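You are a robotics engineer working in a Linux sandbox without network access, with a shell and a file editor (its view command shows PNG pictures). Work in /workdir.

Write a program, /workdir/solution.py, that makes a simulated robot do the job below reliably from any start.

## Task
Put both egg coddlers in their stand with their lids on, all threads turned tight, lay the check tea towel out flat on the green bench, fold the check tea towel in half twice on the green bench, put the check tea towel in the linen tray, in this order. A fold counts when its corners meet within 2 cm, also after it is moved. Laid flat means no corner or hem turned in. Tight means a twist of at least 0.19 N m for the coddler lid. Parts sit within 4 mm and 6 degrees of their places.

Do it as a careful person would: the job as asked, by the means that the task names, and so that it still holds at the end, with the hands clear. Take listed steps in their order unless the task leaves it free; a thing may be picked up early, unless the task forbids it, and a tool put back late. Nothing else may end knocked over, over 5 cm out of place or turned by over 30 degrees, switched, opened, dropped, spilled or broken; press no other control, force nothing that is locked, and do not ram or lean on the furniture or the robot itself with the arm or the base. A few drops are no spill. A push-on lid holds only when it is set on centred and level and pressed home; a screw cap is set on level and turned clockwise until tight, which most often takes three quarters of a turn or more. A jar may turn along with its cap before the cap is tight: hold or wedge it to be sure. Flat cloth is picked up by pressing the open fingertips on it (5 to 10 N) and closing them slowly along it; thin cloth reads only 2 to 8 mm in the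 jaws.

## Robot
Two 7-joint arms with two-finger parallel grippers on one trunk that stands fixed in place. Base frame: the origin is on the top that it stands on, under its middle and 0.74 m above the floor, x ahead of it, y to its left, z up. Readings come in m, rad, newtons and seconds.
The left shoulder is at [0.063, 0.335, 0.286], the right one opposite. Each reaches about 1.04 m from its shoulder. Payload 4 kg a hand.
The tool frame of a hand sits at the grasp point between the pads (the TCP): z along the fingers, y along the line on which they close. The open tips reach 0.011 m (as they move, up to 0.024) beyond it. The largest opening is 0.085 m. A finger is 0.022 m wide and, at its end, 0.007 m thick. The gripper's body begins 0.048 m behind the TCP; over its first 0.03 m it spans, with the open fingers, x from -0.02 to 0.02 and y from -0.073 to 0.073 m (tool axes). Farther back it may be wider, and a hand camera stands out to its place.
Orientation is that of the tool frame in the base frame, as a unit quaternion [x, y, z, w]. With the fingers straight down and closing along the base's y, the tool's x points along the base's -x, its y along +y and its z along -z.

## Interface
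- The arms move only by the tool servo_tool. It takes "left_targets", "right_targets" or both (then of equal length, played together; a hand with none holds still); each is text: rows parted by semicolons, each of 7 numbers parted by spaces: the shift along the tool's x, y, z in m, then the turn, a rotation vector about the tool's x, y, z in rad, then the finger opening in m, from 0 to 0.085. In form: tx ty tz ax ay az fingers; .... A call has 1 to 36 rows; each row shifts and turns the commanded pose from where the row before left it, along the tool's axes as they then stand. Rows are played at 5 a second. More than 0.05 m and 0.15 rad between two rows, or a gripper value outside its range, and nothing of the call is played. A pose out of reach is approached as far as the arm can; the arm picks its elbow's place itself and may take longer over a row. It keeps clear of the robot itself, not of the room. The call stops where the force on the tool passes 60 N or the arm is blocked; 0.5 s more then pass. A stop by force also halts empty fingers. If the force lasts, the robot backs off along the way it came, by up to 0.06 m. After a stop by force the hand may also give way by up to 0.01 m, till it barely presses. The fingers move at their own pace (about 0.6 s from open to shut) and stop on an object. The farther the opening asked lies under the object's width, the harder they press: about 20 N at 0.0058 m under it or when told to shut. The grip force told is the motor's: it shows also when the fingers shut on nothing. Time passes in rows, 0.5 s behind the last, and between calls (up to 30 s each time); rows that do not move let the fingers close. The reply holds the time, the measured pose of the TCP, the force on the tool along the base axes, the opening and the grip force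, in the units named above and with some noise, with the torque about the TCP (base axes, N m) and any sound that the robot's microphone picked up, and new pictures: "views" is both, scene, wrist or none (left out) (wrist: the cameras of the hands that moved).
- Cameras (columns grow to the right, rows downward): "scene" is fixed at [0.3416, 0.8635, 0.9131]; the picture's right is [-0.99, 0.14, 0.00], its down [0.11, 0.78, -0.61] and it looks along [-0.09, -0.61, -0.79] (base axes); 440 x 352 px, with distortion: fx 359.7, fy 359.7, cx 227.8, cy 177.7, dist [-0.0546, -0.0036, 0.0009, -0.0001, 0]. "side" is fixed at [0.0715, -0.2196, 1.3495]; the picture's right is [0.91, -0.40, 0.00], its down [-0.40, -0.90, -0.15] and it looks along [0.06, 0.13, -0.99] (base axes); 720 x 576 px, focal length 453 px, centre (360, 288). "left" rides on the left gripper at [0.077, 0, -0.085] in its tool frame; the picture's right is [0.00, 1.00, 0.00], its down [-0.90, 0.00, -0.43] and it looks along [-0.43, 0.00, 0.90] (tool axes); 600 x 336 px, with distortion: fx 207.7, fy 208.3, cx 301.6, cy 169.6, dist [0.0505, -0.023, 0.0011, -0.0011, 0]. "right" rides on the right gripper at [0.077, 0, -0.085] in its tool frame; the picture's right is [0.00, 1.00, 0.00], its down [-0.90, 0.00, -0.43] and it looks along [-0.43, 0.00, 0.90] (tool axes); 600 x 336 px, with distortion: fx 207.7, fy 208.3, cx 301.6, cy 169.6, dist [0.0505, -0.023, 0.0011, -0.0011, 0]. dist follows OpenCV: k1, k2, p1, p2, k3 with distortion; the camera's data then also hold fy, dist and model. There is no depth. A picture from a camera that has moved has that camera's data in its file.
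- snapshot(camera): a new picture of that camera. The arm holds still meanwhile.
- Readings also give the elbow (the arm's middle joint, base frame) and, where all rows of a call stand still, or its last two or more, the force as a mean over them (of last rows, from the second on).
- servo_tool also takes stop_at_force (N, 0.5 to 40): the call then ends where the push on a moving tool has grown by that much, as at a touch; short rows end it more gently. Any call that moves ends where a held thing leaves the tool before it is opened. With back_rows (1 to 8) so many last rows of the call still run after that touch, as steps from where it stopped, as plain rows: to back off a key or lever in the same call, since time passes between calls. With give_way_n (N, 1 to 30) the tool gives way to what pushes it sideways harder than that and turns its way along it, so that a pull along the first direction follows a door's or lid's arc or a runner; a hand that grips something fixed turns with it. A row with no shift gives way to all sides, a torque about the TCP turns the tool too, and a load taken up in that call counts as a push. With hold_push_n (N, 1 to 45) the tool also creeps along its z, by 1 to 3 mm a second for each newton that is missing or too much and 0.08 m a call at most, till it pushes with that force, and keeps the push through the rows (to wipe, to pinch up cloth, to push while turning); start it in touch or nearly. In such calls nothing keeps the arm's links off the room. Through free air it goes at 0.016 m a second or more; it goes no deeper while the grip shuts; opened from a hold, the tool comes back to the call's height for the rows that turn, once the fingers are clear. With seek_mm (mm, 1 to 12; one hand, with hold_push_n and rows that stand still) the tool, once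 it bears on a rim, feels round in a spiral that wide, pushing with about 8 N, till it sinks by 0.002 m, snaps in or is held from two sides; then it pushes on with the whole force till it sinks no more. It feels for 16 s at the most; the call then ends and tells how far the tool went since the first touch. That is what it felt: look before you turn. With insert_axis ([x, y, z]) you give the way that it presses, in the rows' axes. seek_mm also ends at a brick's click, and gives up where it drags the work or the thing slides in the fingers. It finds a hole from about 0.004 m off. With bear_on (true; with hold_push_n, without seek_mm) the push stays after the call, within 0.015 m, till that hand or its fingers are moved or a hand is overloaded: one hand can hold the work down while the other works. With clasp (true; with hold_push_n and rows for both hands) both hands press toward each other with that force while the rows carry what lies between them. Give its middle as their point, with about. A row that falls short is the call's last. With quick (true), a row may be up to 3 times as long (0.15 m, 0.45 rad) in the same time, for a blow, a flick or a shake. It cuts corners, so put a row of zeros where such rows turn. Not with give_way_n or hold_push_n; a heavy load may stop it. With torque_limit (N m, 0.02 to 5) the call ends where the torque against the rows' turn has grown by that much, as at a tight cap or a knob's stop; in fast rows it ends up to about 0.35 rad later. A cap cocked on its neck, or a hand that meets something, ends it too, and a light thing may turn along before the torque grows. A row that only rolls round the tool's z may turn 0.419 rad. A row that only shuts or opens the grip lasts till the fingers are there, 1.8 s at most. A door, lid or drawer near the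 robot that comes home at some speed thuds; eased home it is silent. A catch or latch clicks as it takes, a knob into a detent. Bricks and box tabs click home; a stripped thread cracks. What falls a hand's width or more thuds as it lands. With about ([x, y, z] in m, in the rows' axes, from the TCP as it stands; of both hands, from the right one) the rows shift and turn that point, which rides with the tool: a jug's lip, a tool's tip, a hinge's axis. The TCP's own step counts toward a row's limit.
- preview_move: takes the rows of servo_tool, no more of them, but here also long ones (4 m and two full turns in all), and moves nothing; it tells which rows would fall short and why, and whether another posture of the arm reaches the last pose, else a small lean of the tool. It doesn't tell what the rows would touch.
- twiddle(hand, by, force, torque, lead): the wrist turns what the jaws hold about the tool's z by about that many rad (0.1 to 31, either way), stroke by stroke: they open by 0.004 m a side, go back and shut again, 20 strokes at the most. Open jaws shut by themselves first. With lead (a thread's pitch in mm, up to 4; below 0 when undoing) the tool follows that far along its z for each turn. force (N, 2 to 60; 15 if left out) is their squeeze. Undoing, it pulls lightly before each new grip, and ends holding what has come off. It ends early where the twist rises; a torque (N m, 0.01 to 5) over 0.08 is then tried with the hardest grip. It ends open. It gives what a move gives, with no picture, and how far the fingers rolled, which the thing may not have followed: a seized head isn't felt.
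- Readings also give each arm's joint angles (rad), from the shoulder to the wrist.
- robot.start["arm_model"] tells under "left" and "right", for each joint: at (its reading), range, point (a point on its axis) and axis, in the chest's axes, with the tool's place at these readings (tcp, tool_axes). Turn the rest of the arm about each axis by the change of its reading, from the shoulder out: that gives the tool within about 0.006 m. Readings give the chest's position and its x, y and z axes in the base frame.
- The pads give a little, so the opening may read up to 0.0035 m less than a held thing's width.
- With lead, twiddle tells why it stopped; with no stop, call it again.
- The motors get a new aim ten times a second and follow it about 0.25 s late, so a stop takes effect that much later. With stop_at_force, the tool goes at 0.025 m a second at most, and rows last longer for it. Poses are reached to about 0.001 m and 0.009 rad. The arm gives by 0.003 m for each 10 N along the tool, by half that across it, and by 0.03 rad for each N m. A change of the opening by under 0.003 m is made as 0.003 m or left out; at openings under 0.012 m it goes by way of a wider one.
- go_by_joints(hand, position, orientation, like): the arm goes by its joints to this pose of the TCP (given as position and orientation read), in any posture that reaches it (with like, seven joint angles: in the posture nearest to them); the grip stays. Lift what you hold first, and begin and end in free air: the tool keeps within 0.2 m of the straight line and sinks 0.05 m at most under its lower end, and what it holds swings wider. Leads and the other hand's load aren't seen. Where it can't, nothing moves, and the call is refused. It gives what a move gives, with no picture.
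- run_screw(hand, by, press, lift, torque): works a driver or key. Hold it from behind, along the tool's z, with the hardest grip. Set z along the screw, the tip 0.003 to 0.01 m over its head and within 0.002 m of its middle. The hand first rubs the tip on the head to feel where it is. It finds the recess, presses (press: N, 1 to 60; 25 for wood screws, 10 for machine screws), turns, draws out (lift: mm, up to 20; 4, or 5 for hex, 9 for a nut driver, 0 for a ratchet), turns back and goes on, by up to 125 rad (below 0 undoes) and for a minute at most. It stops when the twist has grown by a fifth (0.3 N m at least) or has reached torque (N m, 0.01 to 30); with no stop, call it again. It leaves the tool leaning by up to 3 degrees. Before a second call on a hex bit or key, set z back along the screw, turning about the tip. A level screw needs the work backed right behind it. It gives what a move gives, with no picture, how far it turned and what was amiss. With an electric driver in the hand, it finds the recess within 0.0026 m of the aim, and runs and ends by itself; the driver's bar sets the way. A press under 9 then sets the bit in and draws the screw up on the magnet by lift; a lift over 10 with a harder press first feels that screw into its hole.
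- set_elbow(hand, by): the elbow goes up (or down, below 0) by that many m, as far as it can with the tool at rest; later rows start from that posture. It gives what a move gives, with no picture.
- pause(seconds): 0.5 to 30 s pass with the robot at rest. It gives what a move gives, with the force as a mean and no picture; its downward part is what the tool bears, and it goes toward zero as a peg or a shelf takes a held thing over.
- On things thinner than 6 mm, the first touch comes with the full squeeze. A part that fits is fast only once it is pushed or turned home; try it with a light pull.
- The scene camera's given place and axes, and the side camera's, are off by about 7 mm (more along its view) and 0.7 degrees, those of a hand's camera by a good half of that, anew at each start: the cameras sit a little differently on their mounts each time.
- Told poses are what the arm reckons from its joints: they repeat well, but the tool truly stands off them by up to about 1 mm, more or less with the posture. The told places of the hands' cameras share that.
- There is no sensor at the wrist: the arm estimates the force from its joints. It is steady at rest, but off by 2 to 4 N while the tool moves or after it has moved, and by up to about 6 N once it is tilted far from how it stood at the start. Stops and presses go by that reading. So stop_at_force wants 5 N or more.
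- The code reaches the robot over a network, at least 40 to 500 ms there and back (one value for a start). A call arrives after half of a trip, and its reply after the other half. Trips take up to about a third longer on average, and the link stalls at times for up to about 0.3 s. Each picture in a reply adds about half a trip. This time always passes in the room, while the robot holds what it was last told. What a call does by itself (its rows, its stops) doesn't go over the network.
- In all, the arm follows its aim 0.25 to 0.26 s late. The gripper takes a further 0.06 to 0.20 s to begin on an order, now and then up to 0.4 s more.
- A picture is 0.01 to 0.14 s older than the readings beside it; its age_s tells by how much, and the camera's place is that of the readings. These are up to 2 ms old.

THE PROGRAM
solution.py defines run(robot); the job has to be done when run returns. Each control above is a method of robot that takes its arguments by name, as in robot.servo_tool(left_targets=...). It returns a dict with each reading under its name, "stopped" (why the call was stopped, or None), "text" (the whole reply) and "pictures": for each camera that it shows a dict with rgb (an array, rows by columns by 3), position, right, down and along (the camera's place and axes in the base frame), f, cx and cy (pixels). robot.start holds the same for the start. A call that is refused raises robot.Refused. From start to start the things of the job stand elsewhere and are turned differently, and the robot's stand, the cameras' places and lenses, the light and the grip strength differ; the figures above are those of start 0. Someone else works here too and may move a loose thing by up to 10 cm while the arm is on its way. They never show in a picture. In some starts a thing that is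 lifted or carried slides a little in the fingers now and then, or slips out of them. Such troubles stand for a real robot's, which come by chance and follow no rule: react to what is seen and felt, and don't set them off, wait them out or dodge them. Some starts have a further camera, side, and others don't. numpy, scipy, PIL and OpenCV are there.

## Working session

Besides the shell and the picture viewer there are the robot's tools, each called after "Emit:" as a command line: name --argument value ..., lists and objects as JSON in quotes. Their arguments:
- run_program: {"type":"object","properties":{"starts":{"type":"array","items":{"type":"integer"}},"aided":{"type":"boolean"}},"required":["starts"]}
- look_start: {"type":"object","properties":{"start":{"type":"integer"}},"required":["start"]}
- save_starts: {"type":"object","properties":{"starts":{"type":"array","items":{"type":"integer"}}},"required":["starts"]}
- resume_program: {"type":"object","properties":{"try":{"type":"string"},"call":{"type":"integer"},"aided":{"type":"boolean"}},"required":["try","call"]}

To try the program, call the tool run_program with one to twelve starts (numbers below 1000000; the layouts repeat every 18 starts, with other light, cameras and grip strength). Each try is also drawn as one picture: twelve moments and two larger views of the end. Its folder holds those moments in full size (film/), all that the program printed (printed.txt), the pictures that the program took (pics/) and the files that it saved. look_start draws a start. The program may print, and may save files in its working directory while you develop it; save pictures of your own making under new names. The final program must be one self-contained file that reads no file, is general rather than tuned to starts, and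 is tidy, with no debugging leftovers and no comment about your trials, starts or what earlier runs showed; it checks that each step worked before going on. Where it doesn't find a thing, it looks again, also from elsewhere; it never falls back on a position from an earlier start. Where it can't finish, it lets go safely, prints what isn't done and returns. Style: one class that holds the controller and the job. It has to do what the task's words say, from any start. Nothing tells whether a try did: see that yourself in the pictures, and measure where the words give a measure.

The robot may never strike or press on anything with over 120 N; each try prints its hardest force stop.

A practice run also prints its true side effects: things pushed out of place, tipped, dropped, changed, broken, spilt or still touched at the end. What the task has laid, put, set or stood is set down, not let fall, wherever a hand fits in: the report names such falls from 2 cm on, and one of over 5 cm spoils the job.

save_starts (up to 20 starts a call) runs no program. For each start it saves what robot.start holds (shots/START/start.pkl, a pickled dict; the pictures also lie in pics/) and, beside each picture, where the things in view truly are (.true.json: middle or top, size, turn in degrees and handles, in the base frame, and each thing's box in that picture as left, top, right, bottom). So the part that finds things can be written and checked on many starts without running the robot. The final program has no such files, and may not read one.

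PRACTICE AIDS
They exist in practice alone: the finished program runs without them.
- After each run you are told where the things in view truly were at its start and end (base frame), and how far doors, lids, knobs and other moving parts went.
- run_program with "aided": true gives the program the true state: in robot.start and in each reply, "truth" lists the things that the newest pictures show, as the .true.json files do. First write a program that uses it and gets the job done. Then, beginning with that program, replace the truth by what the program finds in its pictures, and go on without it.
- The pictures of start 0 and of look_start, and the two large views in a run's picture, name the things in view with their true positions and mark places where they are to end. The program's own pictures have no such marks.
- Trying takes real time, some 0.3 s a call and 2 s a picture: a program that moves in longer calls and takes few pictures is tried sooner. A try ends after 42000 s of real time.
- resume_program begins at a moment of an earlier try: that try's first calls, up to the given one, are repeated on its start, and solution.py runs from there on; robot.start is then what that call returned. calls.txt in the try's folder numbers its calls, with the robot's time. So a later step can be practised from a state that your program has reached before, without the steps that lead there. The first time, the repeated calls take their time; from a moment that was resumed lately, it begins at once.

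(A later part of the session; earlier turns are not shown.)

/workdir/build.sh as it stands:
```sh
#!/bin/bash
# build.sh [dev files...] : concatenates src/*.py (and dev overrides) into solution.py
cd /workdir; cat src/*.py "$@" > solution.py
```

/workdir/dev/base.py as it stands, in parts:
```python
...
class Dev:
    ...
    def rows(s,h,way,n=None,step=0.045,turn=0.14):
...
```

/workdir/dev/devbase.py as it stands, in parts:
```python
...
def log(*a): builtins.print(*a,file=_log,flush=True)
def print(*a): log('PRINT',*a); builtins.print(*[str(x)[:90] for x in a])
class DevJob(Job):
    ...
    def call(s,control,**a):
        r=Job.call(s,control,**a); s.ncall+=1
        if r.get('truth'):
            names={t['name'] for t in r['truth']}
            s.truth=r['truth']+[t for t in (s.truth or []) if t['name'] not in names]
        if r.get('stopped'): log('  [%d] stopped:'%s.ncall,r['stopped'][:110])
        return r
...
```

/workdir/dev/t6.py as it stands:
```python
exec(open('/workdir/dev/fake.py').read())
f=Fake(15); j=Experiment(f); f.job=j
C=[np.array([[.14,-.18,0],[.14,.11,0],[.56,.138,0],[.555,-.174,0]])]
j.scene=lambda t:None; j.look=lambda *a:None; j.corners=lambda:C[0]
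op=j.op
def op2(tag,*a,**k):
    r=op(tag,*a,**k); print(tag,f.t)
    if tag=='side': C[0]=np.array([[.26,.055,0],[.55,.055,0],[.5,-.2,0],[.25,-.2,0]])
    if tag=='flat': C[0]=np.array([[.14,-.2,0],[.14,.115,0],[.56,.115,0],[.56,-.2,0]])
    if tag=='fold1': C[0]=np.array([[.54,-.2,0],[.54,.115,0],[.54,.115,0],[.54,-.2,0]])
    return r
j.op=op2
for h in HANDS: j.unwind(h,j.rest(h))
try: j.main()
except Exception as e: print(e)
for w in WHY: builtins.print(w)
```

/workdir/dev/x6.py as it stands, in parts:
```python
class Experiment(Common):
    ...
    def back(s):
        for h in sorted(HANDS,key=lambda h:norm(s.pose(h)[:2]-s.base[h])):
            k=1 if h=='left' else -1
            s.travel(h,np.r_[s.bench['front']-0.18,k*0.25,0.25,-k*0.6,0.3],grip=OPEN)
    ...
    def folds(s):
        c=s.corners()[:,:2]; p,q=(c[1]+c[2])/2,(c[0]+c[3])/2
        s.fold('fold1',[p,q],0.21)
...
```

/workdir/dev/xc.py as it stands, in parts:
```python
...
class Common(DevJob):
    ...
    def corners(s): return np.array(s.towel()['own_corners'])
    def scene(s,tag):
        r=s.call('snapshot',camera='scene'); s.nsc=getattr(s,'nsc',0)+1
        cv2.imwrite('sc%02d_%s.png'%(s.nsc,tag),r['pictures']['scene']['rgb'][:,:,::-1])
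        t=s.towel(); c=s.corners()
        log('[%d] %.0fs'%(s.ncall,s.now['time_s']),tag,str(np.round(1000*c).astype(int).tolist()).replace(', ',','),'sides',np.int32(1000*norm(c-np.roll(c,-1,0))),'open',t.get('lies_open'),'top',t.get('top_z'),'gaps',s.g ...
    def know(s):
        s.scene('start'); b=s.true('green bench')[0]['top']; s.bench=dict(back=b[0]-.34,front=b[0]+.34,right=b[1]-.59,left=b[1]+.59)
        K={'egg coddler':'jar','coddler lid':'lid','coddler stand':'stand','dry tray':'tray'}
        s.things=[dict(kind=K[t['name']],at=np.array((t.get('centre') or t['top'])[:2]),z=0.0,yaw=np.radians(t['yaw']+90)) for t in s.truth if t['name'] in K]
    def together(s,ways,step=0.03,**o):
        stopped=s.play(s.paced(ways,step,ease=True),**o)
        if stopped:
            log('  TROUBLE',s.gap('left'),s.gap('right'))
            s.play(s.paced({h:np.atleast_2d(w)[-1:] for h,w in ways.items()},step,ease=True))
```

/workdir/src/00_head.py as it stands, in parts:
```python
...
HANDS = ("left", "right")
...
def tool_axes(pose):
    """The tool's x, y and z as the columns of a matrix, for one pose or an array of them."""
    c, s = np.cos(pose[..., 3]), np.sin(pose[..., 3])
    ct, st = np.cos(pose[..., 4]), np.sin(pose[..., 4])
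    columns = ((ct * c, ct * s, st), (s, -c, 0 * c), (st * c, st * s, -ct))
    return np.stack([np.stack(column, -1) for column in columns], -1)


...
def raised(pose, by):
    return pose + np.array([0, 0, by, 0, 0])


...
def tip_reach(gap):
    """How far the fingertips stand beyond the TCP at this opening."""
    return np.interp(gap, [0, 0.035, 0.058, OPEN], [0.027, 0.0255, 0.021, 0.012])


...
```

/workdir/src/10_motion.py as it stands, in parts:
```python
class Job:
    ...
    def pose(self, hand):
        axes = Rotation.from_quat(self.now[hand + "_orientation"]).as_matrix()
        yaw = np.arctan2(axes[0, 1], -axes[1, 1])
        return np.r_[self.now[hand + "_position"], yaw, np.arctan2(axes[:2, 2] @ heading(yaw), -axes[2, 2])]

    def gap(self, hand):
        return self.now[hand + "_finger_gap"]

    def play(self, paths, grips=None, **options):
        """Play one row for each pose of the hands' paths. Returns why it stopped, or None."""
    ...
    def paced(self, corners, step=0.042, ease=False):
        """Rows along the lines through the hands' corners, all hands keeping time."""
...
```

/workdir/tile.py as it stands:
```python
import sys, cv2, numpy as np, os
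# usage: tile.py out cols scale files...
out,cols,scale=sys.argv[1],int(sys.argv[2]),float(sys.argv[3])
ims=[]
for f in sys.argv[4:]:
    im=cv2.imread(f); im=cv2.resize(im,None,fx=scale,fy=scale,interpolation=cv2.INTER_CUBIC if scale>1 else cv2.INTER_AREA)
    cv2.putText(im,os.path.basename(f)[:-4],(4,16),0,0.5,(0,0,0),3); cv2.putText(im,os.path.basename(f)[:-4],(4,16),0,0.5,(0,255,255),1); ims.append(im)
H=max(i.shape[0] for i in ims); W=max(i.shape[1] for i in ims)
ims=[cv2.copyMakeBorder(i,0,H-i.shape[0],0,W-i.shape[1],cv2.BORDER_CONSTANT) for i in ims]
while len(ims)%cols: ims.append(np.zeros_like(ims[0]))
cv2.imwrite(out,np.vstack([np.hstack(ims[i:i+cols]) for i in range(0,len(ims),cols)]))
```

Emit:
resume_program --try "015_start87" --call 92 --aided true

```text
start 87: the program ran to its end; ended at 358 s after 46 calls; force stops 0; side effects: none; picture: runs/017_start87/film.png
truly, at the start (base frame, m): coddler stand middle [0.201, 0.205, 0.01], turned -16.0 degrees; egg coddler middle [0.208, 0.376, 0.029], turned -99.0 degrees; egg coddler middle [0.284, 0.479, 0.029], turned -91.0 degrees; coddler lid middle [0.332, 0.342, 0.018], turned -147.0 degrees; coddler lid middle [0.381, 0.459, 0.018], turned 8.0 degrees; check tea towel middle [0.324, -0.034, 0.02], its own corners [[0.315, 0.077, 0.012], [0.246, 0.032, 0.001], [0.254, -0.006, 0.001], [0.437, -0.108, 0.001]], 23% lying open; green bench top [0.235, 0.0, 0.0], turned 90.0 degrees; dry tray top [0.287, -0.413, 0.006], turned 97.0 degrees
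truly, at the end (base frame, m): coddler stand middle [0.201, 0.205, 0.01], turned -16.0 degrees; egg coddler middle [0.208, 0.376, 0.029], turned -99.0 degrees; egg coddler middle [0.284, 0.479, 0.029], turned -91.0 degrees; coddler lid middle [0.332, 0.342, 0.018], turned -147.0 degrees; coddler lid middle [0.381, 0.459, 0.018], turned 8.0 degrees; check tea towel middle [0.319, -0.336, 0.02], its own corners [[0.407, -0.186, 0.01], [0.46, -0.195, 0.001], [0.241, -0.285, 0.022], [0.237, -0.375, 0.022]], 33% lying open; green bench top [0.235, 0.0, 0.0], turned 90.0 degrees; dry tray top [0.287, -0.413, 0.006], turned 97.0 degrees; linen tray middle [0.287, -0.413, 0.015], turned 97.0 degrees
```

```bash
cd /workdir; cut -c1-200 runs/017_start87/log.txt | grep -v '^  File\|^    [a-qs-z^~]\|Traceback'; python3 tile.py view/a.png 5 0.85 runs/017_start87/sc*.png
```

```text
[1] 248s start [[139,-181,9],[139,110,1],[560,138,1],[555,-174,19]] sides [291 421 312 416] open 0.93 top 0.019 gaps 0.0853 0.0853
    room [0.0234 0.0234 0.0234 0.0234] twist [3.3329 2.5097 4.3525 3.5293]
  pinch fold1 {} 0.0047 0.0025 [array([ 0.3489,  0.1021,  0.0257, -1.5821,  0.0028]), array([ 0.3474, -0.1547,  0.0257,  1.568 ,  0.0042])]
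[7] 270s fold1_hang [[619,-192,32],[627,121,28],[624,143,52],[647,-165,37]] sides [313  32 309  39] open 0.1 top 0.247 gaps 0.0025 0.0025
[9] 275s fold1_down [[528,-192,1],[528,125,1],[523,140,1],[527,-173,17]] sides [317  15 313  24] open 0.49 top 0.023 gaps 0.0025 0.0025
[16] 285s fold1 [[528,-192,1],[529,125,1],[523,140,1],[528,-173,17]] sides [317  16 313  24] open 0.5 top 0.028 gaps 0.0853 0.0853
    room [-0.0857 -0.056  -0.0857  0.0043] twist [6.2411 3.5246 5.7906 3.0741]
  pinch fold2 {'thick': 0.002} 0.0075 0.0053 [array([ 0.5067, -0.0266,  0.0265,  0.008 ,  0.006 ]), array([ 0.3452, -0.0262,  0.0261,  0.004 ,  0.008 ])]
[24] 313s fold2_hang [[622,-108,-9],[496,-114,4],[610,72,31],[655,63,33]] sides [126 219  45 179] open 0.16 top 0.192 gaps 0.002 0.002
[26] 317s fold2_down [[623,-172,-21],[603,-179,-32],[511,85,1],[520,74,15]] sides [ 23 281  19 269] open 0.38 top 0.025 gaps 0.002 0.002
[33] 328s fold2 [[622,-172,-24],[603,-179,-33],[512,85,1],[522,74,16]] sides [ 22 281  21 268] open 0.38 top 0.024 gaps 0.0853 0.0853
  pad pinch 0.002 [ 0.4307 -0.0291  0.0262 -1.568  -0.0014]
[39] 348s pad_hang [[499,-122,26],[526,-161,1],[198,-177,3],[237,-207,24]] sides [ 53 328  53 275] open 0.29 top 0.103 gaps 0.0853 0.002
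[41] 351s pad_down [[403,-188,11],[460,-196,1],[242,-285,22],[238,-379,25]] sides [ 58 236  94 252] open 0.32 top 0.049 gaps 0.0853 0.002
[46] 358s tray [[407,-186,10],[460,-195,1],[241,-285,22],[237,-375,22]] sides [ 54 237  90 254] open 0.33 top 0.048 gaps 0.0853 0.0853
```

View /workdir/view/a.png

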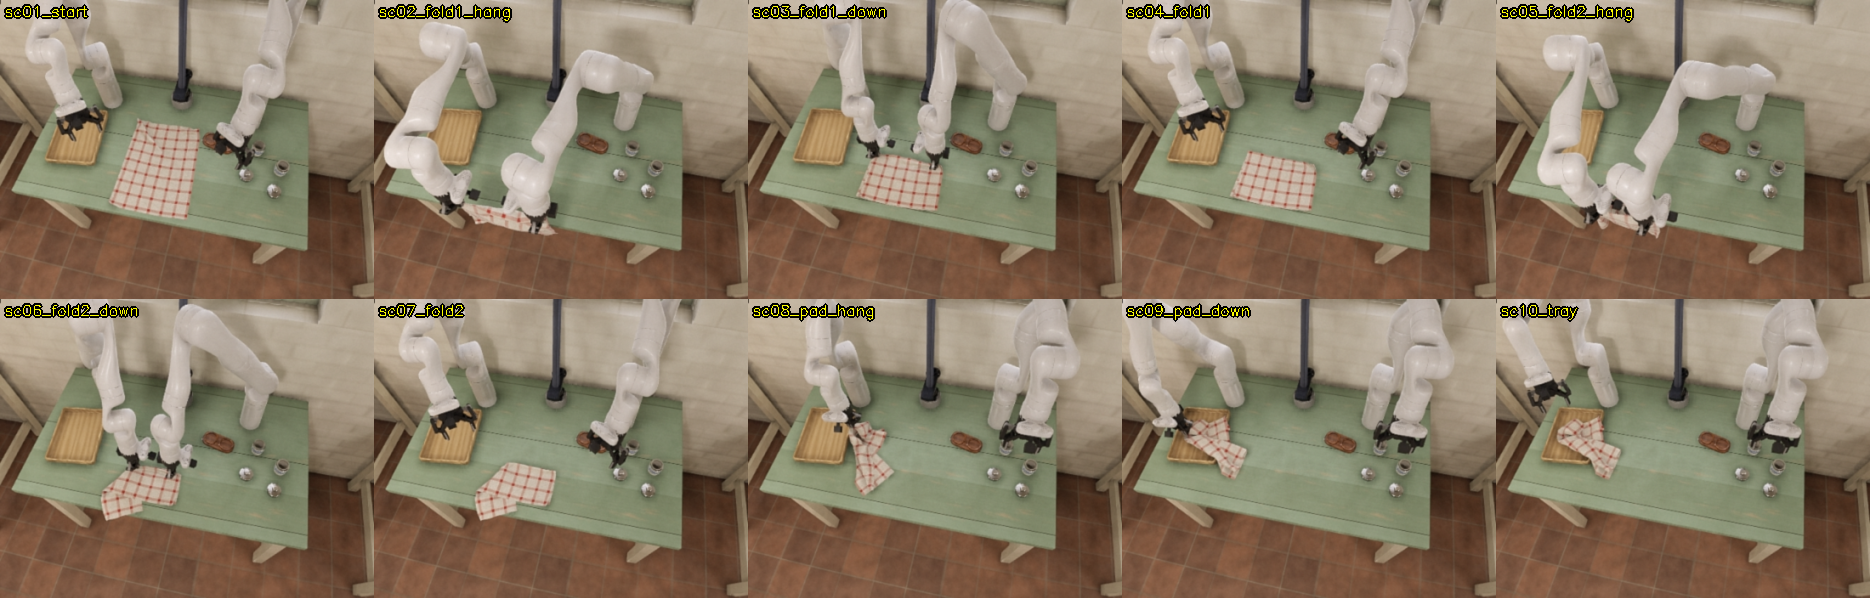

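```bash
cd /workdir
cat > dev/x8.py <<'E'

class Experiment(Experiment):
    def trial(s,tag,kind,inset,w,push,roll=0.0,drive=0.0,tilt=0.0):
        c=s.corners()[:,:2]; P={}; rows={}; back={}
        s.k=getattr(s,'k',0)+1
        for h,k in zip(HANDS,(1,-1)):
            y=s.lane+k*(0.07+0.04*(s.k%2))
            if kind=='along': p=np.r_[s.far-inset,y,tip_reach(w)+0.011*abs(tilt),0,tilt]; p[0]-=tip_reach(w)*np.sin(tilt)
            else: p=np.r_[s.far+inset-w/2,y,tip_reach(w),k*np.pi/2,0]
            P[h]=p
        s.play(s.paced({h:raised(p,0.04) for h,p in P.items()}),{h:w for h in HANDS})
        s.together({h:raised(p,0.001) for h,p in P.items()},0.025)
        for h,k in zip(HANDS,(1,-1)):
            A=tool_axes(P[h]); out=A.T@[1,0,0]      # outward in tool axes
            turn=np.cross(out,[0,0,1])*roll          # outer finger goes deeper
            sh=-out*drive*w/2/6
            R=lambda t,r,g:'%.5f %.5f %.5f %.4f %.4f %.4f %.4f'%(*t,*r,g); Z=np.zeros(3)
            rows[h+'_targets']='; '.join([R(Z,turn,w)]+[R(Z,Z,w)]*5+[R(sh,Z,g) for g in np.linspace(w,0,7)[1:]]+[R(Z,Z,0)]*2); s.grip[h]=0.0
            back[h+'_targets']='; '.join([R(Z,Z,0.0)]*2+[R(-sh*1.5,Z,g) for g in np.linspace(0,w,5)[1:]]+[R(Z,Z,w)])
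        s.call('servo_tool',**rows,hold_push_n=push); g0=[s.gap(h) for h in HANDS]; low={h:s.pose(h) for h in HANDS}
        s.together({h:raised(p,0.05) for h,p in low.items()},0.025)
        log(tag,kind,'inset',inset,'w',w,'push',push,'roll',roll,'drive',drive,'tilt',tilt,'GAP',g0,'LIFTED',[s.gap(h) for h in HANDS],'z',[round(p[2],4) for p in low.values()])
        s.scene(tag)
        s.together({h:raised(p,0.001) for h,p in low.items()},0.025)
        s.call('servo_tool',**back,hold_push_n=8); s.grip={h:w for h in HANDS}
        s.play(s.paced({h:raised(s.pose(h),0.04) for h in HANDS}))
    def main(s):
        s.know(); s.lane=-0.03
        s.folds()
        def far():
            s.call('snapshot',camera='scene'); s.far=s.corners()[:,0].mean()-0.003
        for i,a in enumerate([('along',0.008,0.035,25),('along',0.008,0.06,11),('along',0.02,0.06,25),('along',0.0,0.045,40),('along',0.02,0.08,16)]): far(); s.trial('a%d'%i,*a)
        for i,a in enumerate([('plow',0.008,0.045,14,0.0,1.0),('plow',0.008,0.045,14,0.035,1.0),('plow',0.008,0.045,14,0.035,0.0),('plow',0.008,0.06,25,0.02,1.0),('plow',0.008,0.045,14,0.07,1.0),('plow',-0.01,0.045,14,0,0)]): far(); s.trial('p%d'%i,*a)
E
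./build.sh dev/devbase.py dev/model.py dev/xc.py dev/x6.py dev/x8.py; python3 - <<'E'
import numpy as np
from scipy.spatial.transform import Rotation as R
out=np.array([0,1.,0]); t=np.cross(out,[0,0,1])*0.05; print(R.from_rotvec(t).apply(out*0.02))
E
sed -i 's/^j.scene=/Fake.snapshot=lambda s,camera:{}\nj.scene=/' dev/t6.py; python3 dev/t6.py | head -3; tail -3 /tmp/fake/log.txt
```

```text
[0.         0.01997501 0.00099958]
fold1 49.99999999999999
('left', ['bench@0/33 0.023', 'bench@0/33 0.023', 'bench@0/33 0.023', 'bench@0/33 0.023'])
('right', ['bench@0/33 0.023', 'bench@0/33 0.023', 'bench@0/33 0.023', 'bench@0/33 0.023'])
p3 plow inset 0.008 w 0.06 push 25 roll 0.02 drive 1.0 tilt 0.0 GAP [0.002, 0.002] LIFTED [0.002, 0.002] z [np.float64(0.0219), np.float64(0.0219)]
p4 plow inset 0.008 w 0.045 push 14 roll 0.07 drive 1.0 tilt 0.0 GAP [0.002, 0.002] LIFTED [0.002, 0.002] z [np.float64(0.0261), np.float64(0.0261)]
p5 plow inset -0.01 w 0.045 push 14 roll 0 drive 0 tilt 0.0 GAP [0.002, 0.002] LIFTED [0.002, 0.002] z [np.float64(0.0245), np.float64(0.0245)]
```

```bash
cd /workdir && ls . src dev runs && cat build.sh
```

```text
.:
build.sh
dev
pics
runs
shots
show_starts.py
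solution.py
src
start0
tile.py
view

dev:
base.py
cam.py
data.py
devbase.py
e1.py
e2.py
e3.py
e4.py
e5.py
e6.py
e7.py
fake.py
fit.py
kin0.py
layouts.py
model.py
off.py
old40.txt
show.sh
t1.py
t4.py
t6.py
tops.py
x1.py
x2.py
x3.py
x4.py
x5.py
x6.py
x7.py
x8.py
xc.py

runs:
002_start0
003_start0
003_start1
004_start0
004_start1
004_start11
004_start12
004_start13
004_start15
004_start2
004_start4
004_start6
004_start7
004_start8
004_start9
005_start1
005_start12
005_start6
005_start9
006_start1
006_start12
006_start9
007_start0
007_start1
007_start12
008_start0
008_start1
008_start12
008_start9
009_start18
009_start20
009_start21
009_start22
009_start23
009_start24
009_start26
009_start28
009_start31
009_start32
009_start34
009_start35
010_start36
010_start37
010_start38
010_start39
010_start40
010_start42
010_start43
010_start45
010_start47
010_start48
010_start49
010_start51
011_start58
011_start61
011_start65
011_start66
011_start67
011_start69
012_start72
012_start73
012_start76
012_start80
012_start81
012_start82
012_start87
012_start90
013_start87
014_start87
015_start87
016_start87
017_start87

src:
00_head.py
10_motion.py
20_camera.py
30_coddlers.py
40_towel.py
#!/bin/bash
# build.sh [dev files...] : concatenates src/*.py (and dev overrides) into solution.py
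cd /workdir; cat src/*.py "$@" > solution.py
```

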